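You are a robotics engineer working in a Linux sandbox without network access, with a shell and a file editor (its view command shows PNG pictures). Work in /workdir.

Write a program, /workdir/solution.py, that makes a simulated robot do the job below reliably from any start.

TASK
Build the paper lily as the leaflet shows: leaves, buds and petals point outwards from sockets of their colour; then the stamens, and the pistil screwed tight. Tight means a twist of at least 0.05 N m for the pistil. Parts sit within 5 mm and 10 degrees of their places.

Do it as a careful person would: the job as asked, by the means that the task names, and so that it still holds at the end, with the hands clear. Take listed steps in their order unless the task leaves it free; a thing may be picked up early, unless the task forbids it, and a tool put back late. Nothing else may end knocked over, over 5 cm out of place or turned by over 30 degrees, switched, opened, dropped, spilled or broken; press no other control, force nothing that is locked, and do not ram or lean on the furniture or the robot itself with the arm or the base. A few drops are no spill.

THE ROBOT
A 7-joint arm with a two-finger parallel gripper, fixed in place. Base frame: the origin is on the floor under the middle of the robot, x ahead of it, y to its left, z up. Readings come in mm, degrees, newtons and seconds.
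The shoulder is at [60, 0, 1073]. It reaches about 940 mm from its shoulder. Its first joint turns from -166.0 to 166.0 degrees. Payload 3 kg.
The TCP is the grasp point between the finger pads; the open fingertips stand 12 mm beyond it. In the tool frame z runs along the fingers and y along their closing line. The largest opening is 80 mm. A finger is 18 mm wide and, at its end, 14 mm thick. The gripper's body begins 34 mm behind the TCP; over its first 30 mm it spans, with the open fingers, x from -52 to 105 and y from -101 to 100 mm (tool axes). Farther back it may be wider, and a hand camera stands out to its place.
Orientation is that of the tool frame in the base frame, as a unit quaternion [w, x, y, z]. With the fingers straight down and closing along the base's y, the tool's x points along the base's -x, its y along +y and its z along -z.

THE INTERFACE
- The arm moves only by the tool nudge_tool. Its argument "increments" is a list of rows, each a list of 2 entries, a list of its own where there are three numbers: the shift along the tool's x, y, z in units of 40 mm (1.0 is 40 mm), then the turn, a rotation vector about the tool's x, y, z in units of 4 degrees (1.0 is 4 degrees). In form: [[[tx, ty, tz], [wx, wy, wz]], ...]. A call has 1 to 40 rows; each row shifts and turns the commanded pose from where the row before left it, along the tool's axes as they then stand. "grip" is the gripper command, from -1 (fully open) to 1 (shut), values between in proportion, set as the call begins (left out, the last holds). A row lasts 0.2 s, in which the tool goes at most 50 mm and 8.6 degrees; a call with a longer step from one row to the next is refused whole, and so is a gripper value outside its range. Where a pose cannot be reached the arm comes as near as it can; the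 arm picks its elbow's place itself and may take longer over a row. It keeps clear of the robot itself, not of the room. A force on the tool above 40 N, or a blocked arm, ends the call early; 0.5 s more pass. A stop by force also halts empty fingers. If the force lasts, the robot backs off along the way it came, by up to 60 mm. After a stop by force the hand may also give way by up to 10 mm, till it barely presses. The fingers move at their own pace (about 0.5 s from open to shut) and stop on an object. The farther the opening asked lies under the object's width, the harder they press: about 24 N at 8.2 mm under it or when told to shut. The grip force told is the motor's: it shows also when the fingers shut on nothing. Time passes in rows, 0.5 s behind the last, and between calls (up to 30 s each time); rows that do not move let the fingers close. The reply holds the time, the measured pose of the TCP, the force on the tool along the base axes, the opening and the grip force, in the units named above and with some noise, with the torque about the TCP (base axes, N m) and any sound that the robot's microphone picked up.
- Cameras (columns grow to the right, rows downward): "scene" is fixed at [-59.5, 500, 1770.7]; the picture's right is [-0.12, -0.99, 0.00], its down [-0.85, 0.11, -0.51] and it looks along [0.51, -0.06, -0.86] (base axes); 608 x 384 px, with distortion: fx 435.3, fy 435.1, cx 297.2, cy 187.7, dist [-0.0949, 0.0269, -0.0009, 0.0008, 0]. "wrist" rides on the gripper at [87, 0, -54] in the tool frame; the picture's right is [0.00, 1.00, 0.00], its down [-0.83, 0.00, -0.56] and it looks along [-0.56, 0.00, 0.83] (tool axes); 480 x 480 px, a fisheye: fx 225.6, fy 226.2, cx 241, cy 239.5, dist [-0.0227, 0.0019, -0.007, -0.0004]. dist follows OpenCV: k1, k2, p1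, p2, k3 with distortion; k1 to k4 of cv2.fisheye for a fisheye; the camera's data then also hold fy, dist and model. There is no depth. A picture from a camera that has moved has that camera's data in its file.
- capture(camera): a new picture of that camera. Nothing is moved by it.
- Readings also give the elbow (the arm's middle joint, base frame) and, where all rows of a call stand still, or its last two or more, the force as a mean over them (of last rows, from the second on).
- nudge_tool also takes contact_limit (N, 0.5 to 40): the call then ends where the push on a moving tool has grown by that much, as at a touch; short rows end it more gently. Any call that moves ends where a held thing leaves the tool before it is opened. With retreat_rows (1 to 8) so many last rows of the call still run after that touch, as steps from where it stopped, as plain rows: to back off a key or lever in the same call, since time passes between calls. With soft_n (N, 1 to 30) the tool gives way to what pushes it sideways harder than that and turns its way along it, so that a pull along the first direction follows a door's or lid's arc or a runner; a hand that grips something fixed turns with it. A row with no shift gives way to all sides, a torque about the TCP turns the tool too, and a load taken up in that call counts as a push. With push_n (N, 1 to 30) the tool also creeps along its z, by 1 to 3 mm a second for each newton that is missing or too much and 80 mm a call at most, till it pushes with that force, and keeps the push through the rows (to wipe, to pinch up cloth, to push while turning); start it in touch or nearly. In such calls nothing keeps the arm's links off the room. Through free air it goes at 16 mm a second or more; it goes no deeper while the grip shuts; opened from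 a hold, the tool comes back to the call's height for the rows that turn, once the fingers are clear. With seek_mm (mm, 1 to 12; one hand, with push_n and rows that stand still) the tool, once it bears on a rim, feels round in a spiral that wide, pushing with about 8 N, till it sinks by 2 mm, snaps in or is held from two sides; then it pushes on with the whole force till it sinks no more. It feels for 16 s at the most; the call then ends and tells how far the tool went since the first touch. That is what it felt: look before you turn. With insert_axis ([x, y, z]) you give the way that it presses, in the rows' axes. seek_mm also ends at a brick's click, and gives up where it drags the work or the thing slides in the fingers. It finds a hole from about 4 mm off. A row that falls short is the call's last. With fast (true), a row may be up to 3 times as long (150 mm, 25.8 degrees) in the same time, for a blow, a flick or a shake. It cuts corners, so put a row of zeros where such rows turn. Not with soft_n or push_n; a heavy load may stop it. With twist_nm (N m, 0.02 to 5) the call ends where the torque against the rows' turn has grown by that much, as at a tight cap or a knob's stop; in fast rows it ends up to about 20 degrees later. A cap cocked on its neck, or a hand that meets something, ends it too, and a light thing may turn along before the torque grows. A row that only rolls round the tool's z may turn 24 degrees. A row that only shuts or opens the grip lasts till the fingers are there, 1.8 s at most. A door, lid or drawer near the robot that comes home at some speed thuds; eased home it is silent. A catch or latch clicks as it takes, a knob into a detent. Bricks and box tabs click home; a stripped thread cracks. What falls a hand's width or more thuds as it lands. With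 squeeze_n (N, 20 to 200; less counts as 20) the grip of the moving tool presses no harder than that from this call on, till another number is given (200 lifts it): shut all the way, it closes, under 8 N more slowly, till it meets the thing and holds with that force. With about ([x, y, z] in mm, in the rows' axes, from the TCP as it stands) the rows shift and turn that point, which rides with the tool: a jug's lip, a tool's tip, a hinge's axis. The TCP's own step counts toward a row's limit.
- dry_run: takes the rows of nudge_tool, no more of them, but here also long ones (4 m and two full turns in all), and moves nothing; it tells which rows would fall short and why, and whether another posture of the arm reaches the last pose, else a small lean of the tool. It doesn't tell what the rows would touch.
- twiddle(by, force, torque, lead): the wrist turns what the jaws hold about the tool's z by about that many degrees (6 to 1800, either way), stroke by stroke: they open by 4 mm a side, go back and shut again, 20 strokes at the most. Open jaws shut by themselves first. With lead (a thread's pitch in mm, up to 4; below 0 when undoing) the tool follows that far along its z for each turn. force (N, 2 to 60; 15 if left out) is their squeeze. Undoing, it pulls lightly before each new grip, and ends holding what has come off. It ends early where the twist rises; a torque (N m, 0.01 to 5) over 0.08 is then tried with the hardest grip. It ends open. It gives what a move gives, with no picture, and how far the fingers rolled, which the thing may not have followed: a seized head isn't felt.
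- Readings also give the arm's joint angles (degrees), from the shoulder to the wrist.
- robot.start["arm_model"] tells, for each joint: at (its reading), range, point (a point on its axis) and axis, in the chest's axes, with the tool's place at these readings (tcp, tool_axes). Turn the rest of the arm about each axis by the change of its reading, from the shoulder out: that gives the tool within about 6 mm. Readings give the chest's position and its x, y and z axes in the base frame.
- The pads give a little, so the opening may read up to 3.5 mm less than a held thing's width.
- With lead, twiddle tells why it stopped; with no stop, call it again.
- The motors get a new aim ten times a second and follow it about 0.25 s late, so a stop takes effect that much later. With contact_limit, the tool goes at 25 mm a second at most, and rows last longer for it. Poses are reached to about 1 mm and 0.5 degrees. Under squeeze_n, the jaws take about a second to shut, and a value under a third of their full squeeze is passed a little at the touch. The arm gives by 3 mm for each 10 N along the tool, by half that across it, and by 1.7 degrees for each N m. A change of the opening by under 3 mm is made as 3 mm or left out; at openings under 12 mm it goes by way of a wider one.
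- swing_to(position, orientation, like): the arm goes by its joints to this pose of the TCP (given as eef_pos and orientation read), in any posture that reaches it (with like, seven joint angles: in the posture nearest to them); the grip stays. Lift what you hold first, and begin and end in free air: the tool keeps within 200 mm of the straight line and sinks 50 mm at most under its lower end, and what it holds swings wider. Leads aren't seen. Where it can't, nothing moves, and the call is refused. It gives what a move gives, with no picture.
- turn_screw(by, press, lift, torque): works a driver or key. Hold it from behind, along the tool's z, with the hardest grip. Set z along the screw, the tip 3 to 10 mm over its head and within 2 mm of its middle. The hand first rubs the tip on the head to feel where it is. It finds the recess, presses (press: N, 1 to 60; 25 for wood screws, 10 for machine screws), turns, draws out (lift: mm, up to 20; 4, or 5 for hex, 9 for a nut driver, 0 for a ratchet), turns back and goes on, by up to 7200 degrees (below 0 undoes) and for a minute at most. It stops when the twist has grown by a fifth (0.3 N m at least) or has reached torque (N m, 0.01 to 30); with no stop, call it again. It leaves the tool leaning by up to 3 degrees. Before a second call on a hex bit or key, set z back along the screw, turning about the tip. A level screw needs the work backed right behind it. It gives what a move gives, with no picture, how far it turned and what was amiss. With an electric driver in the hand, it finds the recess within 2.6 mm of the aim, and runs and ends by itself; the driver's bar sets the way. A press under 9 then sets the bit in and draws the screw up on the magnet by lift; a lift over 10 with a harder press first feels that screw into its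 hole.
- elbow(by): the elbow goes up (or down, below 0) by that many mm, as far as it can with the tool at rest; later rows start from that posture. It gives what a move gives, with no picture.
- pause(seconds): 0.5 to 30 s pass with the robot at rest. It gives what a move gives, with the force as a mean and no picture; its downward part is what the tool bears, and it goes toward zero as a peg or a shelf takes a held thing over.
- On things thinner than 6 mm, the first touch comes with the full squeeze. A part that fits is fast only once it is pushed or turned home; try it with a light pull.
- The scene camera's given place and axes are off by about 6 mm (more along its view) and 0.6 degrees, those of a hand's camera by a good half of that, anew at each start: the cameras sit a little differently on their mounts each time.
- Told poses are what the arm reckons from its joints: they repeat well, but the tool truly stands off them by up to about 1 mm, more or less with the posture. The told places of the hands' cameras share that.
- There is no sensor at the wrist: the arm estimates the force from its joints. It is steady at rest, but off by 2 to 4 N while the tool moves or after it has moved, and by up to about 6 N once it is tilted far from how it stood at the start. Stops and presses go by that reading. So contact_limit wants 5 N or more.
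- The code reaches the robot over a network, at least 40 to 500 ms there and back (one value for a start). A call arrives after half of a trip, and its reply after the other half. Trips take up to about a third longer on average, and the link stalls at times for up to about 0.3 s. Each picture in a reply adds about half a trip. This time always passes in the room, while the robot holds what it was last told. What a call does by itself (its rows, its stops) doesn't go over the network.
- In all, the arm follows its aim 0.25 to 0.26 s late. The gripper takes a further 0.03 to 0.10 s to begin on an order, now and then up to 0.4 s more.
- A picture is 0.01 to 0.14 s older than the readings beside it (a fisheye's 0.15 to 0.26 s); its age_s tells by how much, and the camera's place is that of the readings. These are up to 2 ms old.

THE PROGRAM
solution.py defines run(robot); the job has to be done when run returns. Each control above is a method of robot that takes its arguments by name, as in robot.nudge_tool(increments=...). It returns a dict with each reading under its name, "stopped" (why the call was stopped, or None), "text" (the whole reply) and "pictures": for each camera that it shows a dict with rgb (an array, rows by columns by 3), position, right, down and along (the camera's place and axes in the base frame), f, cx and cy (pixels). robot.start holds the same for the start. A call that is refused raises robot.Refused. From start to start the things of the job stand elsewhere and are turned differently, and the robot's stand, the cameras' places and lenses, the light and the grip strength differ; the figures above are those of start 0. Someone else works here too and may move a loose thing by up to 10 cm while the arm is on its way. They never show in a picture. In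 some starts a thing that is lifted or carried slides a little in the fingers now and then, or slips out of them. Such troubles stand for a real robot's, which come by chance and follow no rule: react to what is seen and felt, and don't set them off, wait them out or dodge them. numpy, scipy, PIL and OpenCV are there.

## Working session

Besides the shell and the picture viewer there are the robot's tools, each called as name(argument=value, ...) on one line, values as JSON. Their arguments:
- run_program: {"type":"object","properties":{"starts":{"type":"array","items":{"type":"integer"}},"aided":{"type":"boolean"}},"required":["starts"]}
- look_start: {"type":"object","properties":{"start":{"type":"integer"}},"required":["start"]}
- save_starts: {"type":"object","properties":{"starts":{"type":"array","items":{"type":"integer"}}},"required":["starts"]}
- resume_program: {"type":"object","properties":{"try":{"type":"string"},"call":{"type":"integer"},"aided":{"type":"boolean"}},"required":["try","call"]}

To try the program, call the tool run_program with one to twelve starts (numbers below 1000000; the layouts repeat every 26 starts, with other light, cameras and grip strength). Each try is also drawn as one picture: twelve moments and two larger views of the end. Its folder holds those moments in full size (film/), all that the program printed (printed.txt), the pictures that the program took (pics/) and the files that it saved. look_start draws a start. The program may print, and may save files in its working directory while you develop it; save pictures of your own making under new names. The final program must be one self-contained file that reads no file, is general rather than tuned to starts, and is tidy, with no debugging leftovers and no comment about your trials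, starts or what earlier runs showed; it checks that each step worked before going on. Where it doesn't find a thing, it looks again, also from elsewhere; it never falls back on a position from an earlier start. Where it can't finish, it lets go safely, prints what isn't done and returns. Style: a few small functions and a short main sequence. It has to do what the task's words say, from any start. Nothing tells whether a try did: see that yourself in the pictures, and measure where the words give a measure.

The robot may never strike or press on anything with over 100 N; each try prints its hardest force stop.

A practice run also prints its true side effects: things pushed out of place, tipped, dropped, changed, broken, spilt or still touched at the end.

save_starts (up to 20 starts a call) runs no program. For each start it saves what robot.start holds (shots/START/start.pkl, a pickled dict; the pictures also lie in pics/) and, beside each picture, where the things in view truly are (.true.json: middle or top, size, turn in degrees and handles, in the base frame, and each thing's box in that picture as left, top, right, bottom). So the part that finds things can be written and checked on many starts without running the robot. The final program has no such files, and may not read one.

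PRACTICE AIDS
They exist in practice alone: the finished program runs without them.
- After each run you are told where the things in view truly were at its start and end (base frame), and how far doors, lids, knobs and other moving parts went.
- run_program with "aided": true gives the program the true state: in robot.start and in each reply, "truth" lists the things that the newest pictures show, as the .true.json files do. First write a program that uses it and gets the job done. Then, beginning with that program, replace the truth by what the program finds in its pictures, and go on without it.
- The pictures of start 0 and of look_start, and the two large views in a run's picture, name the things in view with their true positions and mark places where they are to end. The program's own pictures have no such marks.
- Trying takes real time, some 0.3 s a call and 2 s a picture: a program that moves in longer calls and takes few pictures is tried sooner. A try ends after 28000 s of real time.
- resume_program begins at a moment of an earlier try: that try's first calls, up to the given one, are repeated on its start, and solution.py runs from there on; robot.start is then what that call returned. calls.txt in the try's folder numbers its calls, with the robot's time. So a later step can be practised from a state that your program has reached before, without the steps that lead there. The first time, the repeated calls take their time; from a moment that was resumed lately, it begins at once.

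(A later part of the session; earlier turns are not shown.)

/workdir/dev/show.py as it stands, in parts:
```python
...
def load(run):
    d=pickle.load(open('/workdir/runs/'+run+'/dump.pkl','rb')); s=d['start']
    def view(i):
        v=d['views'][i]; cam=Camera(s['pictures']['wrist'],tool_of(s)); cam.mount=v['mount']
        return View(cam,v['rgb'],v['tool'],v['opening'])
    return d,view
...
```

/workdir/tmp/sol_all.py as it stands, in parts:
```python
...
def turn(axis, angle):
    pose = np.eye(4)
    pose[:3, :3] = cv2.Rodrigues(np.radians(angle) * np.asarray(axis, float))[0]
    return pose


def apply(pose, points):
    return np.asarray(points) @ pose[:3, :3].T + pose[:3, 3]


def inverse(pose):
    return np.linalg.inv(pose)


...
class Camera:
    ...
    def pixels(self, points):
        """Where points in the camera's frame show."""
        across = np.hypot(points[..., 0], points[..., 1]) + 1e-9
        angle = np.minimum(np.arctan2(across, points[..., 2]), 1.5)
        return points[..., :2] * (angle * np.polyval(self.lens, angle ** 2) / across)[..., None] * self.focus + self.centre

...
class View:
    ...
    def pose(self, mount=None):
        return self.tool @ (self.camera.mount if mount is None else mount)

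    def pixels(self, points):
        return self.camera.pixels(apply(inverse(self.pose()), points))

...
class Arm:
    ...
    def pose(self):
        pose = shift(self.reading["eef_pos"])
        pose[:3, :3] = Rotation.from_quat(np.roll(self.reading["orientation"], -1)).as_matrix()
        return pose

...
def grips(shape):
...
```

```bash
cd /workdir && cat src/p6_moves.py
```

```text
# ---------------------------------------------------------------- getting about

def raised(tool, height):
    """A tool pose at another height, drawn in as far as the arm's reach asks for."""
    tool = shift(0, 0, height - tool[2, 3]) @ tool
    while tool[2, 3] > 950 and stretch(tool) > 705:
        tool = shift(-5 * heading(azimuth(tool[:3, 3] - SHOULDER))) @ tool
    return tool


def crossing(arm, goal, height):
    """Tool poses across the table at a height, turning as the joints do, and the joint angles on the way."""
    start, end = raised(arm.aim, height), raised(goal, height)
    here, there = arm.joints.solve(start, arm.angles), arm.joints.solve(end, arm.joints.solve(goal))
    if here is None or there is None:
        return [], []
    count = int(max(apart(start, end)[0] / 40, abs(there - here).max() / 7)) + 2
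    angles = np.linspace(here, there, count)
    poses = map(placed, arm.joints.forward(angles)[0], np.linspace(start[:3, 3], end[:3, 3], count))
    return [start, *list(poses)[1:-1], end], angles


def travel(arm, scene, goal):
    """Moves the hand up, across and down to a pose, keeping as low as there is room."""
    cloud = thinned(scene.cloud(), 8)
    obstacles = cKDTree(cloud)

    def clear(tool, angles):
        load = apply(tool @ arm.held.pose, arm.held.shape.corners) if arm.held else tool[None, :3, 3]
        return (slack(tool, arm.opening, cloud) >= 15 and forearm_clear(arm.joints, angles, cloud)
                and load[:, 2].min() > TABLE + 15 and obstacles.query(load)[0].min() > 18)
    for height in np.arange(max(arm.aim[2, 3], goal[2, 3]), 1200, 25):
        path, angles = crossing(arm, goal, height)
        if path and all(map(clear, path, angles)):
            break
    else:
        raise Trouble("no free way for the hand")
    if height > arm.aim[2, 3] + 1:
        arm.go(path[0], step=30)
    if arm.glide(*path[1:]) or arm.joints.solve(goal, arm.angles) is None:
        arm.go(raised(arm.aim, max(height, 1000)))
        arm.swing(raised(goal, max(height, 1000)), angles[-1])
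    if apart(arm.aim, goal)[0] > 1:
        arm.go(goal, step=30)


def within_reach(arm, tool, cloud):
    angles = arm.joints.solve(tool, margin=5) if stretch(tool) < 712 else None
    return angles is not None and forearm_clear(arm.joints, angles, cloud)


def look_at(arm, scene, spot, side, offset):
    """A view of a spot from above, with the camera off it by an offset and on about the given side of the hand."""
    cloud = thinned(scene.cloud(), 8)
    for height, swivel, lean in product(range(160, 440, 40), (0, 40, -40, 90, -90, 180), (15, 30, 0, 45)):
        tool = downward(side + swivel, lean)
        tool = placed(tool, spot + offset + height * Z - tool[:3, :3] @ arm.camera.mount[:3, 3])
        if stretch(tool) < 700 and slack(tool, arm.opening, cloud, 25) >= 25 and within_reach(arm, tool, cloud):
            travel(arm, scene, tool)
            return arm.look()
    raise Trouble("no place to look from")


def look_around(arm, scene, spot):
    """Views of a spot from four sides."""
    sides = azimuth(spot - SHOULDER) + np.array([-20, -100, -180, -265])
    return [look_at(arm, scene, spot + 90 * Z, side, 75 * heading(side)) for side in sides]


def sweep(arm, scene):
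    """Views of the whole table."""
    views = []
    for reach, side in ((510, 100), (510, 73), (510, 45), (510, 17), (510, -10),
                        (720, -8), (720, 18), (720, 45), (720, 72), (720, 98)):
        travel(arm, scene, placed(downward(side - 8, 25), SHOULDER + reach * heading(side) - 13 * Z))
        views.append(arm.look())
    return views


# ---------------------------------------------------------------- keeping track of things

def gather(scene, views, area):
    """Adds the parts within an area that are not accounted for."""
    leaflet = scene.furniture[0]
    for view in views:
        view.blot(view.visible, [LEAFLET.skin], leaflet.pose)
        for thing in (scene.stand, *scene.loose, *scene.mounted):
            view.blot(view.unexplained, thing.shape.pieces, thing.pose)
    area = area & footprint(FLOOR_PLAN[scene.top], 30) & ~footprint(leaflet.skin, 5)
    for shape in MARKS:
        count = scene.missing(shape) - len(scene.spare(shape))
        scene.loose += find_parts(shape, count, views, area) if count else []


def survey(arm, scene):
    """Finds everything on the table, and how the camera sits on the hand."""
    views = sweep(arm, scene)
    calibrate(arm.camera, views)
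    scene.top, leaflet, boards = find_furniture(views)
    scene.furniture, scene.loose = [leaflet, *boards], []
    scene.stand = Thing(STAND, find_stand(STAND, views, scene.top & ~footprint(leaflet.skin, 5))[0])
    gather(scene, views, True)
    scene.furniture += [holder for board in boards for holder in find_holders(views, board)]
    calibrate(arm.camera, locate_stand(arm, scene), scene.stand)


def locate_stand(arm, scene):
    """Measures the stand from four sides, and follows it if it has moved. Returns the views."""
    for _ in range(3):
        spot = scene.stand.pose[:3, 3]
        views = look_around(arm, scene, spot)
        pose, quality = track(scene.flower(), scene.stand.pose, views, (2, 2, 0.3, 0.03, 0.03, 2))
        if quality < 0.5:
            pose, quality = max((pose, quality), find_stand(scene.flower(), views, footprint(spot[None], 160)),
                                key=lambda fit: fit[1])
        if quality > 0.3:
            scene.move_stand(pose)
            if np.linalg.norm(pose[:3, 3] - spot) < 15:
                return views
    raise Trouble("the stand is not to be seen")


def inspect(arm, scene, part):
    """Measures a loose part from close by and returns the views. If it is not there, it is sought nearby."""
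    side = azimuth(part.middle - SHOULDER)
    views = [look_at(arm, scene, part.middle, side, offset * heading(side + 90)) for offset in (-55, 55)]
    views = [view.behind([scene.stand, *scene.mounted], part.skin[:, 2].max()) for view in views]
    pose, quality = track(part.shape, part.pose, views, part.doubt)
    if quality < 0.6:
        found = search(part.shape, apply(pose, MARKS[part.shape][0]), views)
        pose, quality = found if found[1] > quality + 0.1 else (pose, quality)
    if quality > 0.4:
        part.pose = pose
        return views
    scene.loose.remove(part)
    gather(scene, look_around(arm, scene, part.middle), footprint(part.middle[None], 170))
    raise Trouble(f"the {part.shape.name} is not where it was")


def see_held(arm):
    """Measures how the part sits in the fingers. Returns the view past it, and how well the part showed."""
    view, part = arm.look(), arm.held
    pose, doubt = arm.grasp, np.repeat([0.6, 2.0], 3)
    if arm.opening < 8.6 and abs(pose[1, 1]) > 0.8:  # a collar that is pressed flat can only move along the pads
        pose = twisted(pose, np.r_[-pose[1, 3] * Y, np.degrees(np.cross(pose[:3, 1], Y)) * np.sign(pose[1, 1])])
        doubt[[1, 3, 5]] /= 5
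    found, quality = track(part.shape, pose, [view], doubt, view.tool)
    if quality > 0.3:
        part.pose = found
        if (apart(pose, found) > (1.5, 4)).any():
            arm.grasp = found
    return view.behind([Thing(part.shape, view.tool @ part.pose)]), quality


# ---------------------------------------------------------------- handling parts

def pick(arm, scene, part, grip, views):
    """Takes a part and lifts it."""
    arm.open(grip.width + ROOM)
    travel(arm, scene, part.pose @ grip.tool @ shift(0, 0, -HOVER))
    view = arm.look().behind([scene.stand, *scene.mounted], part.skin[:, 2].max())
    pose, quality = refine(part.shape, part.pose, [view], (2, 4))
    if quality < 0.3 or np.linalg.norm(apply(pose - part.pose, part.shape.middle)) > 5:
        raise Trouble(f"the {part.shape.name} is not under the fingers")
    part.pose = refine(part.shape, part.pose, views + [view], part.doubt, (4, 3, 2, 1.5))[0]
    arm.settle(part.pose @ grip.tool @ shift(0, 0, -14))
    arm.glide(part.pose @ grip.tool, step=3, contact_limit=8)
    part.doubt = LYING
    if apart(arm.pose, part.pose @ grip.tool)[0] > 3:
        raise Trouble(f"the fingers meet something on the way to the {part.shape.name}")
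    arm.shut(20 if part.shape in (BUD, STAMENS) else 25)
    if abs(arm.opening - grip.width) > 4:
        arm.open(grip.width + ROOM)
        raise Trouble(f"the fingers missed the {part.shape.name}")
    scene.loose.remove(part)
    arm.held = part
    arm.grasp = part.pose = inverse(arm.pose) @ part.pose
    arm.go(shift(0, 0, 20) @ arm.aim, step=5)
    arm.go(shift(0, 0, 20) @ arm.aim, step=15)
    if see_held(arm)[1] < 0.3:
        raise Trouble(f"the {part.shape.name} sits badly in the fingers")
    arm.grasp = part.pose


def held_grip(arm):
    return Grip(inverse(arm.held.pose), arm.opening + 0.5, 0)


def let_go(arm, scene, pose):
    """Opens the fingers a little and backs away along them; the part is expected to end in the given pose."""
    arm.held.pose = pose
    scene.loose.append(arm.held)
    arm.held = None
    arm.open(max(arm.opening + RELEASE + 0.5, 13))
    arm.go(arm.aim @ shift(0, 0, -HOVER), step=8)


def aim_at(arm, scene, site, lead):
    """Brings the held part over its socket and measures both there. Returns where the part has to go."""
    seat = inverse(scene.stand.pose) @ site.pose
    travel(arm, scene, shift(0, 0, lead + 60) @ site.pose @ held_grip(arm).tool)
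    views = [see_held(arm)[0]]
    pose, quality = track(scene.flower(), scene.stand.pose, views, (1.5, 1.5, 0.2, 0.02, 0.02, 1))
    if quality < 0.3:
        raise Trouble("the stand is not where it was")
    arm.settle(shift(0, 0, lead + 11) @ pose @ seat @ held_grip(arm).tool)
    views = [view.behind(scene.mounted) for view in (*views, see_held(arm)[0])]
    pose = refine(STAND, pose, views, (1, 1, 0.4, 0.02, 0.02, 0.7), (4, 3, 2, 1.5))[0]
    scene.move_stand(shift(0, 0, scene.stand.pose[2, 3] - pose[2, 3]) @ pose)
    return pose @ seat


def insert(arm, scene, site):
    """Lowers the held part into a socket or on to the stud, feeling about the rim till it sinks."""
    lead = LEADS.get(site.shape, 11)
    seat, grasp = aim_at(arm, scene, site, lead), arm.held.pose
    across, along = (2.2 * heading(azimuth(arm.aim[:3, 1]) + angle) for angle in (0, 90))
    for x, y in ((0, 0), (1, 0), (-1, 0), (0, 1), (0, -1), (1, 1), (-1, -1), (1, -1), (-1, 1)):
        grip = held_grip(arm)
        if site.gap(grip) == np.inf or apart(grasp, arm.held.pose)[1] > 10:
            break
        tool, last = shift(x * along + y * across) @ seat @ grip.tool, max(site.gap(grip) - 1.5, 0)
        arm.settle(shift(0, 0, lead + 3) @ tool)
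        arm.glide(shift(0, 0, max(last, lead - 5.5)) @ tool, step=1, contact_limit=6, rest=1)
        see_held(arm)
        offset = difference(seat, arm.pose @ arm.held.pose)
        if offset[2] < lead - 3.5 and np.linalg.norm(offset[:2]) < 3.5:
            arm.glide(shift(0, 0, last - offset[2]) @ arm.aim, step=1.5, contact_limit=6, rest=1)
            arm.held.doubt = SOCKETED
            return let_go(arm, scene, seat)
        arm.go(shift(0, 0, lead + 3 - offset[2]) @ arm.aim, step=5)
    raise Trouble(f"the {site.shape.name} does not go in")


def lay(arm, scene, site):
    """Lowers the held part on to the table."""
    travel(arm, scene, shift(0, 0, 40) @ site.pose @ held_grip(arm).tool)
    see_held(arm)
    grip = held_grip(arm)
    arm.glide(shift(0, 0, min(site.gap(grip), 25)) @ site.pose @ grip.tool, step=3, contact_limit=6)
    let_go(arm, scene, site.pose)


def put(arm, scene, sites):
    """Puts the held part at the first of some sites that its grip allows."""
    grip = held_grip(arm)
    site = next((site for site in sites if site.put(grip) < np.inf and site.reachable(grip)), None)
    if site is None:
        raise Trouble(f"there is no place for the {arm.held.shape.name}")
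    (insert if site.socket else lay)(arm, scene, site)


def free_way(scene, part):
    """The shift along the table that brings a part most into the open and within reach."""
    cloud, skin = scene.cloud(part), thinned(part.skin, 4)
    obstacles = cKDTree(cloud[cloud[:, 2] > skin[:, 2].min() + 3])
    inland = ndimage.distance_transform_edt(scene.top) * CELL

    def room(way):
        return min(obstacles.query(skin + way, distance_upper_bound=50)[0].min(), 50)

    def merit(way):
        end = part.middle + way
        blocked = min(room(way * share) for share in np.linspace(0.15, 1, 7)) < min(room(0), 5) - 1
        return (room(way) + min(inland[cell_of(end)], 70) + 0.5 * min(np.linalg.norm(end - scene.stand.pose[:3, 3]), 230)
                - 0.6 * max(abs(radius(end) - 580) - 130, 0) - 0.05 * np.linalg.norm(way) - 200 * blocked)
    return max((length * heading(angle) for length in (30, 60, 90) for angle in range(0, 360, 20)), key=merit)


def drag(arm, scene, part):
    """Draws a part that no grip fits into the open, with the shut fingertips resting lightly on it."""
    if tilt(part.pose) < 10:
        raise Trouble(f"the {part.shape.name} stands where the hand cannot take it")
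    way, cloud, skin = free_way(scene, part), thinned(scene.cloud(part), 3), part.skin
    length = heading(azimuth(part.pose[:3, 2 if part.shape is PISTIL else 0]))
    for offset, lean, swivel in product((0, 15, -15, 30, -30), (0, 20, 35, 45), (0, 40, -40, 90, -90)):
        under = skin[np.linalg.norm((skin - part.middle - offset * length)[:, :2], axis=1) < 8]
        if len(under):
            tool = downward(azimuth(part.middle - SHOULDER) + swivel, lean)
            tool = placed(tool, np.r_[under[:, :2].mean(0), under[:, 2].max()]) @ shift(0, 0, -12)
            if all(slack(shift(share * way) @ tool, 0, cloud) > 0 for share in (0, 0.33, 0.67, 1)) and all(
                    within_reach(arm, shift(move) @ tool, cloud) for move in (0 * Z, way)):
                break
    else:
        raise Trouble(f"the {part.shape.name} is out of reach")
    arm.open(0)
    travel(arm, scene, shift(0, 0, 30) @ tool)
    if arm.glide(shift(0, 0, -slack(tool, 0, np.zeros((1, 3)), 25)) @ tool, step=1.5, contact_limit=5):
        arm.glide(shift(way - 0.5 * Z) @ arm.aim, step=6, contact_limit=15)
        part.pose = shift(*(arm.pose - tool)[:2, 3], 0) @ part.pose
    arm.go(shift(0, 0, 30) @ arm.aim, step=10)
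    arm.open(30)


def carry(arm, scene, part, views, move, others=()):
    """Makes a planned move with a part; without a plan, the part is drawn to where there will be one."""
    if not move.grip:
        return drag(arm, scene, part)
    part.barred.append(move.grip)
    pick(arm, scene, part, move.grip, views)
    put(arm, scene, [move.target, *others])
    part.barred.clear()
```

```bash
cd /workdir && cat lg; cat dev/show.py; W=170 ./lg 027_start11 575 830
```

```text
#!/bin/bash
# lg run from to [pattern]
awk -v a=$2 -v b=$3 '{n=substr($1,2)+0} n>=a && n<=b' /workdir/runs/$1/log.txt | sed 's/  */ /g; s/: the force on the tool changed.*//; s/nudge_tool //; s/{.contact_limit.: \([0-9]*\)}/cl\1/; s/{.squeeze_n.: \([0-9]*\)}/sq\1/' | grep -E "${4:-.}" | cut -c1-${W:-140}
from lib import *
SHP={s.name:s for s in [*MARKS,STAND,HOLDER,BOARD,LEAFLET]}; SHP['flower']=STAND
def load(run):
    d=pickle.load(open('/workdir/runs/'+run+'/dump.pkl','rb')); s=d['start']
    def view(i):
        v=d['views'][i]; cam=Camera(s['pictures']['wrist'],tool_of(s)); cam.mount=v['mount']
        return View(cam,v['rgb'],v['tool'],v['opening'])
    return d,view
def scene_at(d,call):
    n,things,top=[s for s in d['scenes'] if s[0]<=call][-1]
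    S=Scene(Joints(d['start'])); S.top=top
    for k,name,p in things:
        if k=='stand': S.stand=Thing(STAND,p)
        else: getattr(S,k).append(Thing(SHP[name],p))
    return S
def sheet(ims,cols,name='tmp/a.png'):
    while len(ims)%cols: ims.append(ims[0]*0)
    cv2.imwrite('/workdir/'+name,np.vstack([np.hstack(ims[i:i+cols]) for i in range(0,len(ims),cols)]))
if __name__=='__main__':
    d,view=load(sys.argv[1]); ims=[]; size=int(os.environ.get('S',330))
    for a in sys.argv[2:]:
        if a[0]=='v': ims.append(cv2.resize(d['views'][int(a[1:])]['rgb'][...,::-1],(size,size),interpolation=cv2.INTER_AREA)); cv2.putText(ims[-1],a,(3,14),0,.5,(0,0,255),1); continue
        f,_,k=a[1:].partition('.'); name,p0,p,vs,q,who=d['fits'][int(f)]
        for i in ([vs[int(k)]] if k else vs):
            ims.append(draw(view(i),[(SHP[name],p)],size,pad=int(os.environ.get('P',24)))); cv2.putText(ims[-1],f'f{f} v{i} {who} {q:.2f}',(3,14),0,.5,(0,0,255),1)
    sheet(ims,min(len(ims),int(os.environ.get('C',4))))
c576 f105 see_held bud v 123 q 0.02 (0.02 0.02) d -0.0 0.0 -0.0 -0.0 -0.1 0.0
c576 f106 aim_at stand v 122 123 q 0.52 d -0.0 -0.0 0.6 0.0 -0.0 0.1
c580 f107 see_held bud v 124 q 0.01 (0.01 0.02) d 0.0 -0.0 0.0 -0.0 -0.1 -0.0
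c581 let_go off 0.2 0.5 1.3 -0.2 0.0 0.0
c592 f108 inspect bud v 125 126 q 0.83 (0.83 0.83) d 0.5 0.2 0.3 -1.7 2.1 -0.4
c592 inspect -> bud 618.2 411.2 775.9 19.3 2.5 -1.0 r731 low 21.8
c592 mount -> MOUNTED
c592 mount === pink petal cpu237
c599 f109 inspect pink petal v 127 128 q 0.85 (0.85 0.84) d -1.0 -0.9 1.3 0.0 -0.8 -0.3
c599 inspect -> pink petal 431.7 469.3 754.3 -111.3 19.9 0.1 r556 low 0.2
c599 carry 3.7 r-0l18o socket(588.5 381.3 847.9 -40.3 -0.0 -0.0) gap 5.6
c604 f110 pick pink petal v 129 q 0.78 d -0.3 0.6 -0.2 -0.4 0.6 0.1
c604 f111 pick pink petal v 127 128 129 q 0.76 d 0.1 0.3 -0.3 -0.5 0.6 -0.2
c608 sq25 op 8.1 g29 F 0.9 -0.5 0.0 
c612 f112 see_held pink petal v 130 q 0.26 (0.26 0.28) d -0.5 0.0 0.3 0.1 0.0 -0.0
c612 TROUBLE the pink petal sits badly in the fingers
c612 recover 
c613 lay table1(-24.4 645.9 754.1 0.0 20.0 0.0)
c617 f113 see_held pink petal v 131 q 0.23 (0.23 0.25) d -0.5 -0.0 0.4 0.0 0.2 -0.0
c618 let_go off 0.9 0.5 0.7 0.1 -0.0 -0.0
c633 f114 locate_stand flower v 132 133 134 135 q 0.76 (0.76 0.76) d -0.2 0.0 0.1 0.0 -0.0 -0.0
c633 locate_stand -> 572.3 394.8 738.4 -130.3 -0.0 0.0
c633 mount === pink petal cpu239
c640 f115 inspect pink petal v 136 137 q 0.86 (0.86 0.86) d -0.6 -0.3 -0.0 -0.0 -0.6 -0.4
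c640 inspect -> pink petal 327.6 751.4 754.3 -64.9 20.0 0.9 r766 low 0.1
c640 carry 3.7 r-0l18o socket(588.3 381.3 848.0 -40.3 -0.0 -0.0) gap 5.6
c645 f116 pick pink petal v 138 q 0.74 d -0.5 0.2 -0.2 -0.9 1.1 0.2
c645 f117 pick pink petal v 136 137 138 q 0.77 d -0.0 0.3 -0.3 -0.8 0.3 -0.2
c650 sq25 op 8.1 g24 F 0.4 0.4 -0.3 
c654 f118 see_held pink petal v 139 q 0.25 (0.25 0.27) d -0.7 0.0 0.1 0.1 0.1 0.2
c654 TROUBLE the pink petal sits badly in the fingers
c654 recover 
c655 lay table1(741.8 -132.5 754.1 60.0 20.0 0.0)
c658 TROUBLE the pink petal slipped out of the fingers
c658 recover 
c675 f119 locate_stand flower v 140 141 142 143 q 0.75 (0.75 0.75) d -0.2 0.0 0.0 0.0 -0.0 -0.1
c675 locate_stand -> 572.2 394.8 738.5 -130.4 -0.0 0.0
c675 mount === pink petal cpu242
c683 f120 inspect pink petal v 144 145 q 0.92 (0.92 0.92) d -0.4 -1.0 -0.0 -0.9 -0.0 0.0
c683 inspect -> pink petal 230.7 723.9 754.1 170.9 20.0 -0.2 r741 low -0.0
c683 carry 3.7 r-0l18o socket(588.1 381.3 848.1 -40.4 -0.0 -0.0) gap 5.6
c688 f121 pick pink petal v 146 q 0.80 d 0.4 -0.3 0.4 0.4 -0.1 0.1
c688 f122 pick pink petal v 144 145 146 q 0.83 d 0.3 0.1 0.2 0.6 0.2 0.3
c693 sq25 op 7.8 g31 F 0.4 -1.7 0.0 
c697 f123 see_held pink petal v 147 q 0.30 (0.30 0.29) d -0.3 0.0 0.5 0.2 0.2 0.1
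c697 TROUBLE the pink petal sits badly in the fingers
c697 recover 
c698 lay table1(91.6 713.9 754.1 0.0 20.0 0.0)
c702 f124 see_held pink petal v 148 q 0.20 (0.20 0.26) d 0.2 -0.0 0.1 0.2 0.0 -0.0
c703 cl6 op 7.8 g31 F -3.2 1.6 2.7 stopped in row 14
c703 let_go off -0.3 0.6 0.5 -0.2 -0.0 -0.1
c720 f125 locate_stand flower v 149 150 151 152 q 0.75 (0.75 0.76) d 0.0 -0.2 0.0 0.0 -0.0 0.0
c720 locate_stand -> 572.2 394.7 738.5 -130.4 -0.0 0.0
c720 mount === pink petal cpu244
c727 f126 inspect pink petal v 153 154 q 0.07 (0.07 0.23) d 0.9 0.9 0.3 -1.2 1.9 -2.0
c727 f127 search pink petal v 153 154 q 0.47 d -33.8 -76.6 8.9 15.5 50.7 62.4
c727 inspect -> pink petal 741.3 -160.4 761.1 78.6 29.2 42.8 r710 low -12.4
c727 carry 11.9 r-26l-6o table1(468.4 630.1 754.1 180.0 20.0 0.0) gap 0.0
c732 f128 pick pink petal v 155 q 0.37 d -3.9 -0.4 0.6 -2.6 -1.1 -3.1
c732 f129 pick pink petal v 153 154 155 q 0.63 d -5.0 -6.3 -8.0 9.5 -5.9 -1.9
c737 sq25 op 8.1 g31 F -1.1 1.1 6.6 
c741 f130 see_held pink petal v 156 q 0.68 (0.57 0.68) d -1.3 0.1 1.0 2.7 3.1 0.1
c741 pick -> held-plan -1.2 0.1 4.0 -22.3 3.1 -1.9
c741 lay table1(468.4 630.1 754.1 180.0 20.0 0.0)
c746 f131 see_held pink petal v 157 q 0.71 (0.56 0.71) d -0.0 0.3 -0.0 3.3 0.3 -0.1
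c747 let_go off 0.2 -0.3 1.8 0.1 0.0 0.1
c756 f132 inspect pink petal v 158 159 q 0.88 (0.34 0.88) d -1.2 -8.3 -1.1 37.9 -1.4 1.1
c756 inspect -> pink petal 467.2 621.8 752.9 167.8 17.2 -40.0 r719 low -0.6
c756 carry 11.9 r26l0o table1(808.4 -93.9 754.1 180.0 20.0 0.0) gap 0.0
c761 f133 pick pink petal v 160 q 0.86 d 0.8 -0.5 -1.9 0.3 1.5 -0.3
c761 f134 pick pink petal v 158 159 160 q 0.82 d 0.5 -0.1 -1.4 0.1 0.9 0.1
c766 sq25 op 9.9 g24 F 0.6 0.3 -0.9 
c770 f135 see_held pink petal v 161 q 0.70 (0.70 0.69) d -0.2 0.0 0.1 0.1 0.3 0.0
c770 pick -> held-plan 0.1 -0.4 -0.0 0.1 0.2 0.4
c770 lay table1(808.4 -93.9 754.1 180.0 20.0 0.0)
c775 f136 see_held pink petal v 162 q 0.58 (0.58 0.57) d -0.2 0.1 -0.0 0.3 -0.1 -0.2
c776 let_go off 3.3 2.3 0.2 -0.2 -0.2 -0.0
c785 f137 inspect pink petal v 163 164 q 0.89 (0.89 0.89) d 2.9 3.6 -0.7 -0.2 0.4 0.3
c785 inspect -> pink petal 811.3 -90.3 753.3 -179.7 19.6 0.2 r712 low -0.7
c785 carry 3.7 r-0l18o socket(588.1 381.1 848.1 -40.4 -0.0 -0.0) gap 5.6
c790 f138 pick pink petal v 165 q 0.75 d 0.4 0.1 0.2 0.5 0.2 0.0
c790 f139 pick pink petal v 163 164 165 q 0.81 d 0.4 -0.0 -0.1 0.1 0.4 -0.1
c795 sq25 op 8.1 g31 F 0.7 -1.3 -0.9 
c799 f140 see_held pink petal v 166 q 0.21 (0.21 0.24) d -0.3 -0.0 0.2 -0.2 0.4 -0.2
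c799 TROUBLE the pink petal sits badly in the fingers
c799 recover 
c800 lay table1(808.4 -93.9 754.1 180.0 20.0 0.0)
c804 f141 see_held pink petal v 167 q 0.21 (0.21 0.24) d -0.3 -0.0 0.2 -0.2 0.5 -0.1
c805 let_go off -1.1 0.2 0.1 0.0 -0.0 0.1
c822 f142 locate_stand flower v 168 169 170 171 q 0.75 (0.75 0.75) d 0.3 0.3 -0.0 0.0 -0.0 0.0
c822 locate_stand -> 572.5 394.9 738.5 -130.3 -0.0 0.0
c822 mount === pink petal cpu285
c829 f143 inspect pink petal v 172 173 q 0.87 (0.87 0.86) d -1.5 0.1 -0.5 -0.8 0.2 0.2
c829 inspect -> pink petal 806.9 -93.8 753.6 -179.5 19.8 0.8 r708 low -0.5
c829 carry 3.7 r0l18i socket(588.4 381.4 848.1 -40.3 -0.0 -0.0) gap 5.6
```

```bash
cd /workdir && S=330 P=30 C=4 ./py dev/show.py 027_start11 f112 v130 f123 v147 f130 v156 f135 v161
```

```text
(no output)
```

View /workdir/tmp/a.png

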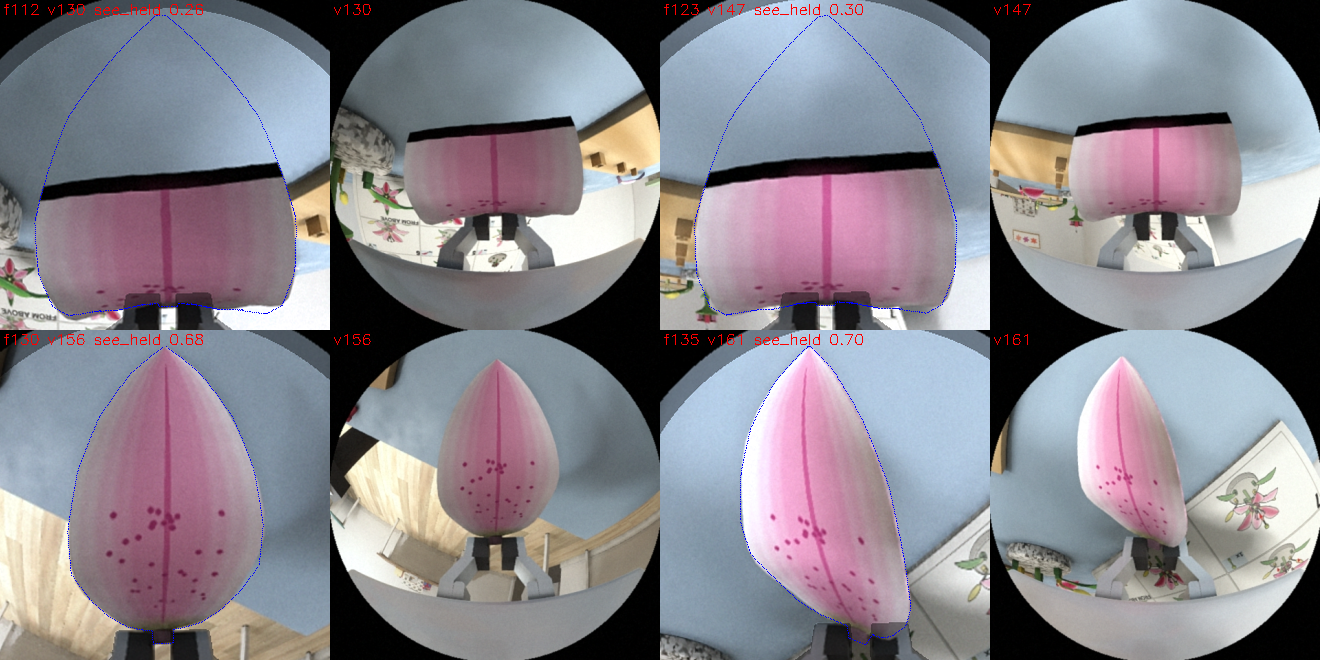

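```bash
cd /workdir && cat > tmp/clip.py <<'E'
from show import *
d,view=load('027_start11')
for f in (112,130):
    name,p0,p,vs,q,who=d['fits'][f]; v=view(vs[0])
    sp=np.array([PINK.pieces[2+4*i+2][0] for i in range(10)])
    loc=apply(inverse(v.pose())@p,sp)
    print(np.c_[loc,np.linalg.norm(loc,axis=1),v.camera.pixels(loc)].round(1))
cam=view(0).camera.mount
for sh in (LEAF,PINK,RED,BUD):
    print(sh.name)
    for g in grips(sh):
        if abs(g.tool[1,1])>.99:
            loc=apply(inverse(g.tool@cam),sh.skin)
            e=Rotation.from_matrix((g.tool @ turn(X, 180))[:3, :3]).as_euler('XYZ', degrees=True)
            if abs(e[2])<90 and abs(e[0])<5 and sh is not BUD: print('  ',e.round(0), 'cost %.1f'%g.cost, 'near %.0f'%np.linalg.norm(loc,axis=1).min(), 'z %.0f'%loc[:,2].min())
E
./py tmp/clip.py; W=170 ./lg 027_start11 830 1130 | grep -vE "inspect [a-z ]+ v|pick [a-z ]+ v|locate_stand|recover"
```

```text
[[ -0.3  27.3  94.8  98.6 240.2 302.9]
 [ -0.3  26.5  89.   92.9 240.2 304.7]
 [ -0.3  25.   81.4  85.2 240.2 306.7]
 [ -0.3  22.4  71.   74.5 240.  308.5]
 [ -0.3  18.9  60.   62.9 239.8 308.4]
 [ -0.3  14.1  48.3  50.3 239.5 303.7]
 [ -0.4   8.8  37.9  39.  238.9 291.1]
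 [ -0.4   2.6  28.1  28.2 237.8 260.7]
 [ -0.4  -3.2  20.3  20.6 236.2 204.5]
 [ -0.5  -8.9  13.7  16.4 234.2 110.3]]
[[ -0.2  26.6  99.7 103.2 240.6 298.4]
 [ -0.   23.7  94.7  97.6 240.9 295. ]
 [  0.1  19.7  88.1  90.2 241.4 289.2]
 [  0.4  13.6  79.3  80.5 242.  278. ]
 [  0.5   6.4  70.2  70.5 242.7 260. ]
 [  0.7  -2.2  61.   61.  243.4 231.3]
 [  0.7 -10.8  53.2  54.3 243.9 194. ]
 [  0.7 -20.1  46.1  50.3 244.1 146.9]
 [  0.6 -28.3  40.9  49.7 243.8 103.8]
 [  0.5 -36.   36.8  51.5 243.3  66.9]]
leaf
   [-0.  0.  0.] cost 0.0 near 40 z 20
   [-0. -6. -0.] cost 0.1 near 47 z 29
   [-0.  6.  0.] cost 0.1 near 31 z 12
   [ -0. -12.  -0.] cost 0.3 near 54 z 39
   [-0. 12.  0.] cost 0.3 near 22 z 5
   [ -0. -18.  -0.] cost 0.5 near 61 z 48
   [-0. 18.  0.] cost 0.6 near 14 z -1
   [ -0. -24.  -0.] cost 0.6 near 68 z 58
   [ -0. -30.  -0.] cost 0.8 near 74 z 67
   [ -0. -36.  -0.] cost 0.9 near 80 z 74
   [ -0. -42.  -0.] cost 1.1 near 86 z 81
   [ -0. -48.  -0.] cost 1.2 near 91 z 88
   [-0. 24.  0.] cost 1.3 near 5 z -7
   [-0. 30.  0.] cost 2.1 near 4 z -11
   [-0.  0.  0.] cost 2.2 near 41 z 21
   [-0.  6.  0.] cost 3.0 near 33 z 13
   [-0. -6. -0.] cost 3.6 near 49 z 31
   [-0. 12.  0.] cost 3.7 near 24 z 6
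   [-0. 18.  0.] cost 4.6 near 15 z 0
   [ -0. -12.  -0.] cost 4.9 near 56 z 41
   [-0. 24.  0.] cost 5.9 near 7 z -5
   [ -0. -18.  -0.] cost 6.3 near 64 z 51
   [-0. 30.  0.] cost 7.3 near 2 z -9
pink petal
   [-0.  0.  0.] cost 0.0 near 39 z 26
   [-0. -6. -0.] cost 0.1 near 47 z 33
   [-0.  6.  0.] cost 0.1 near 31 z 19
   [ -0. -12.  -0.] cost 0.3 near 55 z 42
   [-0. 12.  0.] cost 0.3 near 22 z 13
   [ -0. -18.  -0.] cost 0.5 near 62 z 50
   [-0. 18.  0.] cost 0.5 near 13 z 8
   [ -0. -24.  -0.] cost 0.6 near 68 z 59
   [ -0. -30.  -0.] cost 0.8 near 74 z 67
   [ -0. -36.  -0.] cost 0.9 near 80 z 73
   [ -0. -42.  -0.] cost 1.1 near 85 z 79
   [-0. 24.  0.] cost 1.1 near 4 z 4
   [ -0. -48.  -0.] cost 1.2 near 90 z 85
   [-0. 30.  0.] cost 1.8 near 7 z 0
   [-0.  0.  0.] cost 2.2 near 40 z 27
   [-0. 36.  0.] cost 2.5 near 17 z -2
   [-0.  6.  0.] cost 3.0 near 32 z 20
   [-0. -6. -0.] cost 3.6 near 49 z 35
   [-0. 12.  0.] cost 3.7 near 24 z 14
   [-0. 18.  0.] cost 4.5 near 15 z 9
   [ -0. -12.  -0.] cost 4.9 near 57 z 44
   [-0. 24.  0.] cost 5.7 near 7 z 6
   [ -0. -18.  -0.] cost 6.3 near 64 z 53
   [-0. 30.  0.] cost 7.0 near 6 z 3
   [-0. 36.  0.] cost 8.3 near 15 z 1
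red petal
   [-0.  0.  0.] cost 0.0 near 31 z 22
   [-0. -6. -0.] cost 0.1 near 39 z 28
   [ -0. -12.  -0.] cost 0.3 near 46 z 35
   [-0.  6.  0.] cost 0.3 near 23 z 16
   [ -0. -18.  -0.] cost 0.5 near 52 z 42
   [ -0. -24.  -0.] cost 0.6 near 58 z 49
   [ -0. -30.  -0.] cost 0.8 near 64 z 55
   [-0. 12.  0.] cost 0.8 near 16 z 11
   [ -0. -36.  -0.] cost 0.9 near 70 z 61
   [ -0. -42.  -0.] cost 1.1 near 76 z 67
   [ -0. -48.  -0.] cost 1.2 near 82 z 73
   [-0. 18.  0.] cost 1.4 near 8 z 7
   [-0. 24.  0.] cost 1.9 near 5 z 3
   [-0.  0.  0.] cost 2.2 near 32 z 23
   [-0.  6.  0.] cost 3.1 near 25 z 17
   [-0. -6. -0.] cost 3.6 near 40 z 29
   [-0. 12.  0.] cost 4.2 near 17 z 12
   [ -0. -12.  -0.] cost 4.9 near 48 z 37
   [-0. 18.  0.] cost 5.4 near 10 z 8
   [ -0. -18.  -0.] cost 6.3 near 55 z 44
   [-0. 24.  0.] cost 6.5 near 6 z 5
bud
c839 sq25 op 8.1 g24 F 1.1 -1.7 -1.3 
c843 f146 see_held pink petal v 175 q 0.88 (0.88 0.91) d -0.1 0.0 -0.2 0.4 -3.1 -0.2
c843 pick -> held-plan -0.0 0.0 -0.4 0.4 -3.2 -0.2
c843 insert socket(588.4 381.4 848.1 -40.3 -0.0 -0.0) gap 5.8
c847 f147 see_held pink petal v 176 q 0.84 (0.84 0.88) d 0.2 -0.0 0.1 0.5 0.3 -0.2
c847 f148 aim_at flower v 176 q 0.78 (0.78 0.78) d -0.4 0.0 -0.0 0.0 -0.0 -0.1
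c851 f149 see_held pink petal v 177 q 0.69 (0.69 0.58) d -0.0 -0.1 -0.0 0.4 0.0 -0.2
c851 f150 aim_at stand v 176 177 q 0.71 d 0.2 -0.3 -0.1 0.0 0.0 0.2
c855 f151 see_held pink petal v 178 q 0.51 (0.51 0.38) d 0.1 0.0 0.0 0.1 0.1 -0.1
c856 let_go off 0.4 0.2 5.9 0.2 -0.0 -0.2
c865 inspect -> pink petal 588.6 380.7 848.1 -40.1 3.8 -0.2 r663 low 94.1
c865 mount -> MOUNTED
c865 mount === pink petal cpu287
c872 inspect -> pink petal 91.4 723.7 750.7 -13.4 15.4 -39.9 r727 low -2.1
c872 carry 12.8 r30l-18o table1(808.4 -93.9 754.1 180.0 20.0 0.0) gap 0.1
c882 sq25 op 9.9 g23 F -2.2 0.4 3.4 
c886 f156 see_held pink petal v 184 q 0.80 (0.41 0.80) d -0.3 0.5 -1.5 7.9 2.0 2.1
c886 pick -> held-plan -0.2 0.3 -0.7 8.1 2.1 2.2
c886 lay table1(808.4 -93.9 754.1 180.0 20.0 0.0)
c891 f157 see_held pink petal v 185 q 0.76 (0.76 0.77) d -0.3 0.1 0.5 -0.0 -3.6 1.2
c892 let_go off 0.8 -0.7 1.5 -0.1 -0.0 0.1
c901 inspect -> pink petal 808.7 -94.4 754.5 -179.8 20.2 0.3 r710 low 0.5
c901 carry 3.7 r-0l18o socket(575.9 415.4 848.1 79.7 0.0 -0.0) gap 5.6
c912 sq25 op 8.1 g30 F 0.7 -2.8 -0.2 
c916 f161 see_held pink petal v 189 q 0.20 (0.20 0.23) d -0.6 -0.0 0.4 -0.3 -0.0 0.1
c916 TROUBLE the pink petal sits badly in the fingers
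c917 lay table1(808.4 -93.9 754.1 180.0 20.0 0.0)
c921 f162 see_held pink petal v 190 q 0.19 (0.19 0.23) d -0.6 -0.0 0.3 -0.3 0.0 0.1
c922 let_go off -1.5 0.0 0.5 0.1 -0.1 -0.0
c939 mount === pink petal cpu311
c946 inspect -> pink petal 806.8 -93.7 753.2 -179.6 19.7 0.5 r708 low -0.9
c946 carry 3.7 r0l18i socket(575.9 415.6 848.1 79.6 0.0 -0.0) gap 5.6
c956 sq25 op 8.1 g28 F 0.2 -1.6 -0.9 
c960 f167 see_held pink petal v 198 q 0.89 (0.89 0.86) d 0.4 -0.0 0.2 0.5 -1.7 -0.2
c960 pick -> held-plan -0.2 -0.0 0.9 0.5 -1.6 -0.2
c960 insert socket(575.9 415.6 848.1 79.6 0.0 -0.0) gap 4.7
c964 f168 see_held pink petal v 199 q 0.89 (0.89 0.92) d 0.0 0.0 0.0 0.4 -1.3 -0.2
c964 f169 aim_at flower v 199 q 0.78 (0.78 0.79) d -0.0 -0.2 -0.0 -0.0 0.0 -0.0
c967 f170 see_held pink petal v 200 q 0.77 (0.77 0.64) d -0.1 0.0 0.1 0.4 -0.1 -0.2
c967 f171 aim_at stand v 199 200 q 0.69 d 0.2 0.0 -0.1 -0.0 -0.0 0.2
c972 f172 see_held pink petal v 201 q 0.67 (0.53 0.67) d 0.9 0.5 2.1 2.1 12.8 1.0
c973 let_go off -1.1 -1.2 3.5 -13.2 0.4 -0.5
c982 inspect -> pink petal 576.0 415.7 848.1 79.9 3.9 -0.5 r695 low 94.0
c982 mount -> MOUNTED
c982 mount === pink petal cpu312
c989 inspect -> pink petal -23.3 655.8 751.5 -12.5 15.8 -40.1 r657 low -1.4
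c989 carry 12.5 r26l-12o table1(-24.4 645.9 754.1 0.0 20.0 0.0) gap 0.0
c999 sq25 op 9.6 g22 F -3.4 0.3 0.8 
c1003 f177 see_held pink petal v 207 q 0.73 (0.25 0.73) d -0.3 0.4 0.8 -1.8 10.3 -0.6
c1003 pick -> held-plan -0.4 0.4 1.1 23.1 10.0 2.4
c1003 lay table1(-24.4 645.9 754.1 0.0 20.0 0.0)
c1007 f178 see_held pink petal v 208 q 0.66 (0.66 0.67) d 0.1 -0.1 -0.1 -0.3 -0.5 -0.6
c1008 let_go off -0.0 -0.0 0.4 -0.2 0.2 0.0
c1017 inspect -> pink petal -23.8 652.9 751.5 -11.8 15.6 -40.1 r655 low -1.4
c1017 carry 12.6 r26l-12i table1(-24.4 645.9 754.1 0.0 20.0 0.0) gap 0.0
c1028 sq25 op 9.9 g23 F -2.2 0.3 -0.4 
c1030 TROUBLE the pink petal slipped out of the fingers
c1046 mount === pink petal cpu365
c1054 inspect -> pink petal -31.3 651.1 751.2 -10.2 15.6 -40.0 r655 low -1.7
c1054 carry 12.7 r26l-12o table1(-24.4 645.9 754.1 0.0 20.0 0.0) gap 0.0
c1063 sq25 op 9.9 g24 F -2.6 0.5 1.2 
c1067 f186 see_held pink petal v 219 q 0.76 (0.48 0.76) d -0.0 0.7 -0.7 4.1 -0.9 0.6
c1067 pick -> held-plan -0.1 0.3 -0.5 4.0 -1.1 0.6
c1067 lay table1(-24.4 645.9 754.1 0.0 20.0 0.0)
c1071 f187 see_held pink petal v 220 q 0.78 (0.78 0.78) d -0.1 -0.0 0.0 -0.0 0.2 0.2
c1072 let_go off 0.5 0.0 0.9 0.2 -0.3 0.0
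c1081 inspect -> pink petal -24.1 646.0 753.7 -0.3 19.8 -0.3 r647 low -0.4
c1081 carry 3.7 r0l18i socket(552.3 387.7 848.1 -160.4 0.0 0.0) gap 5.6
c1090 sq25 op 8.1 g31 F -2.4 2.4 1.7 
c1094 f191 see_held pink petal v 224 q 0.84 (0.84 0.85) d -0.2 0.1 -0.4 -0.2 -3.1 -0.0
c1094 pick -> held-plan -0.6 0.1 0.0 -0.2 -3.0 -0.0
c1094 insert socket(552.3 387.7 848.1 -160.4 0.0 0.0) gap 5.4
c1098 f192 see_held pink petal v 225 q 0.93 (0.93 0.93) d -0.0 0.0 -0.1 -0.1 0.3 0.0
c1098 f193 aim_at flower v 225 q 0.75 (0.75 0.76) d 0.1 0.2 -0.0 0.0 -0.0 0.0
c1103 f194 see_held pink petal v 226 q 0.77 (0.77 0.60) d -0.1 -0.0 -0.2 0.1 0.1 -0.0
c1103 f195 aim_at stand v 225 226 q 0.65 d -0.3 -0.2 -0.2 -0.0 -0.0 0.1
c1107 f196 see_held pink petal v 227 q 0.63 (0.63 0.62) d -0.1 -0.0 0.0 0.0 0.6 -0.0
c1108 let_go off 0.2 0.3 5.4 0.5 -0.6 0.1
c1117 inspect -> pink petal 551.8 387.1 848.2 -159.8 3.8 0.8 r585 low 94.1
c1117 mount -> MOUNTED
c1117 mount === red petal cpu394
c1124 inspect -> red petal 423.5 239.5 751.3 20.4 18.8 -44.3 r481 low -1.0
c1124 carry 9.9 r30l-18o table1(741.0 -54.6 754.1 -60.0 20.0 0.0) gap 0.0
```

```bash
cd /workdir && W=130 ./lg 027_start11 1124 1800 "carry|sq2|held-plan|TROUBLE|let_go|inspect ->|MOUNTED|cl[0-9]" | sed 's/red petal/red/; s/pick -> //' | head -90
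```

```text
c1124 inspect -> red 423.5 239.5 751.3 20.4 18.8 -44.3 r481 low -1.0
c1124 carry 9.9 r30l-18o table1(741.0 -54.6 754.1 -60.0 20.0 0.0) gap 0.0
c1133 sq25 op 9.9 g23 F -1.3 -1.8 1.5 
c1134 TROUBLE the red slipped out of the fingers
c1158 inspect -> red 417.9 236.9 752.6 13.4 16.6 -47.5 r475 low 0.7
c1158 carry 10.0 r30l-18i table1(741.0 -54.6 754.1 -60.0 20.0 0.0) gap 0.0
c1168 sq25 op 9.9 g23 F -2.0 -0.5 1.5 
c1172 held-plan 0.0 -0.0 -0.0 -1.7 -1.8 1.7
c1178 cl6 op 9.9 g23 F 0.1 0.0 -1.3 stopped in row 14
c1178 let_go off 0.8 0.2 -0.6 -0.1 -0.1 -0.1
c1188 inspect -> red 741.9 -53.8 752.7 -60.0 24.3 -0.1 r711 low -1.2
c1188 carry 0.5 r-0l0o socket(568.9 377.0 854.6 -100.4 -0.0 0.0) gap 0.7
c1198 sq25 op 8.1 g31 F -0.1 1.2 0.3 
c1202 held-plan 0.7 0.0 0.7 0.2 -0.1 0.2
c1218 let_go off 0.2 0.2 1.8 -0.4 -0.4 -0.1
c1227 inspect -> red 568.4 376.7 854.8 -100.1 2.3 -0.3 r603 low 100.8
c1227 mount -> MOUNTED
c1235 inspect -> red 806.8 237.6 751.5 75.2 18.9 -44.5 r795 low -0.8
c1235 carry 9.8 r30l-18o table1(741.0 -54.6 754.1 -60.0 20.0 0.0) gap 0.0
c1245 sq25 op 9.9 g23 F -1.4 -0.8 -0.8 
c1249 held-plan -0.3 -0.2 0.6 1.0 0.4 -0.0
c1255 TROUBLE the red slipped out of the fingers
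c1280 inspect -> red 603.3 -30.5 752.1 111.8 19.6 -44.4 r512 low -0.7
c1280 carry 9.5 r30l-18o table1(-25.6 645.7 754.1 0.0 20.0 0.0) gap 0.0
c1288 sq25 op 10.2 g24 F -0.1 -0.3 0.0 
c1292 held-plan 0.0 -0.1 0.5 -1.5 1.3 -0.4
c1298 let_go off -0.9 -1.5 2.9 0.0 -0.0 0.1
c1310 inspect -> red -26.9 643.9 752.2 0.3 23.9 0.2 r645 low -1.7
c1310 carry 0.5 r-0l0o socket(558.3 406.4 854.5 139.7 0.0 0.0) gap 0.7
c1318 sq25 op 8.1 g28 F -1.8 2.1 1.1 
c1322 held-plan -0.1 0.0 -0.2 -0.1 -0.6 0.0
c1338 let_go off 0.6 0.1 1.2 0.0 -0.2 -0.2
c1347 inspect -> red 558.4 406.6 854.5 139.8 2.0 0.1 r636 low 100.5
c1347 mount -> MOUNTED
c1354 inspect -> red 737.6 -52.5 750.7 -53.4 18.5 43.5 r698 low -1.7
c1354 carry 10.1 r-30l-18i table1(741.4 -133.7 754.1 60.0 20.0 0.0) gap 0.0
c1364 sq25 op 10.2 g23 F -0.4 -1.1 -0.3 
c1368 held-plan 0.5 0.1 0.1 -0.2 -0.8 1.2
c1373 let_go off 0.3 1.1 0.4 -0.1 -0.1 -0.2
c1382 inspect -> red 742.4 -132.2 751.6 50.2 18.8 -44.3 r703 low -0.8
c1382 carry 9.8 r30l-18o table1(741.0 -54.6 754.1 -60.0 20.0 0.0) gap 0.0
c1393 sq25 op 9.9 g24 F 0.5 -0.9 -0.1 
c1397 held-plan -0.4 0.6 0.7 3.1 0.8 -0.2
c1402 let_go off -0.1 0.3 12.3 -0.3 0.3 0.0
c1411 inspect -> red 740.5 -56.3 750.7 -46.7 18.2 43.9 r706 low -1.7
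c1411 carry 10.2 r-30l-18i table1(741.4 -133.7 754.1 60.0 20.0 0.0) gap 0.0
c1420 sq25 op 9.9 g23 F -0.4 1.3 -0.5 
c1424 held-plan 0.3 0.1 0.4 1.4 0.1 0.8
c1429 let_go off 0.3 -0.3 -0.7 0.1 0.1 0.3
c1438 inspect -> red 742.1 -133.6 751.3 50.1 18.5 -44.3 r703 low -1.0
c1438 carry 9.9 r30l-18i table1(741.0 -54.6 754.1 -60.0 20.0 0.0) gap 0.0
c1446 sq25 op 9.9 g23 F -0.5 -1.3 1.8 
c1450 held-plan 0.2 -0.2 -0.1 -4.9 -2.0 0.4
c1455 let_go off -0.1 -0.8 -0.0 0.3 0.1 0.3
c1465 inspect -> red 748.3 -50.6 750.9 -76.1 18.9 -44.1 r719 low -1.4
c1465 carry 10.1 r30l-18o table1(741.0 -54.6 754.1 -60.0 20.0 0.0) gap 0.0
c1475 sq25 op 9.9 g24 F -0.2 2.4 3.6 
c1479 held-plan -2.7 2.1 -1.0 -6.7 10.8 2.1
c1484 let_go off 0.1 -0.1 14.8 0.1 0.0 -0.1
c1493 inspect -> red 735.5 -54.4 750.8 -51.8 18.6 44.0 r697 low -1.6
c1493 carry 10.2 r-30l-18i table1(741.4 -133.7 754.1 60.0 20.0 0.0) gap 0.0
c1503 sq25 op 9.9 g24 F -0.1 1.1 1.0 
c1507 held-plan -0.2 0.2 0.4 1.7 -0.3 0.1
c1512 let_go off 0.6 -0.5 -0.3 0.2 -0.1 -0.2
c1521 inspect -> red 742.8 -134.1 751.1 50.3 19.0 -44.2 r704 low -1.2
c1521 carry 10.0 r30l-18o table1(741.0 -54.6 754.1 -60.0 20.0 0.0) gap 0.0
c1530 sq25 op 9.9 g24 F -2.8 1.9 -0.9 
c1534 held-plan -0.6 0.8 -0.2 3.3 2.3 0.7
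c1539 let_go off 0.4 -0.1 -0.4 0.1 0.0 0.1
c1541 TROUBLE the red does not get to its seat
c1562 inspect -> red 741.6 -55.3 753.0 -61.0 24.5 -0.2 r710 low -0.8
c1562 carry 0.6 r-0l0o socket(589.0 401.0 854.6 19.7 -0.0 -0.0) gap 0.9
c1572 sq25 op 8.4 g25 F -0.2 1.5 0.6 
c1576 held-plan -0.3 0.0 -0.9 0.2 -0.1 0.1
c1586 cl6 op 8.4 g26 F -1.9 -0.8 0.1 stopped in row 10
c1593 cl6 op 8.4 g25 F -2.0 -1.1 0.4 stopped in row 7
c1601 let_go off -0.9 -0.2 2.1 -0.2 -0.2 0.2
c1610 inspect -> red 589.5 401.2 854.8 20.0 2.6 -0.0 r704 low 100.7
c1610 mount -> MOUNTED
c1618 inspect -> stamen ring 672.7 138.7 748.4 -18.0 -0.1 -0.2 r628 low 8.4
c1618 carry 0.0 r-0l0o socket(572.5 395.1 851.5 -130.3 0.0 0.0) gap 0.0
c1628 sq20 op 45.3 g18 F -1.8 -0.4 -0.2 
c1632 held-plan -0.9 0.6 0.6 -0.8 -0.1 0.0
c1648 let_go off 0.4 -0.7 1.0 -0.1 -0.1 -0.3
c1657 inspect -> stamen ring 572.4 394.1 852.1 -130.3 -0.3 0.1 r646 low 112.1
c1657 mount -> MOUNTED
c1664 inspect -> pistil 628.5 85.0 748.3 -1.7 0.3 -0.4 r575 low 8.2
c1664 carry 0.0 r-0l0o socket(571.8 394.6 866.5 -130.3 0.0 0.0) gap 0.0
c1674 sq25 op 14.6 g24 F -0.9 1.6 0.2 
c1678 held-plan -0.7 0.4 0.9 -0.5 0.3 -0.1
```

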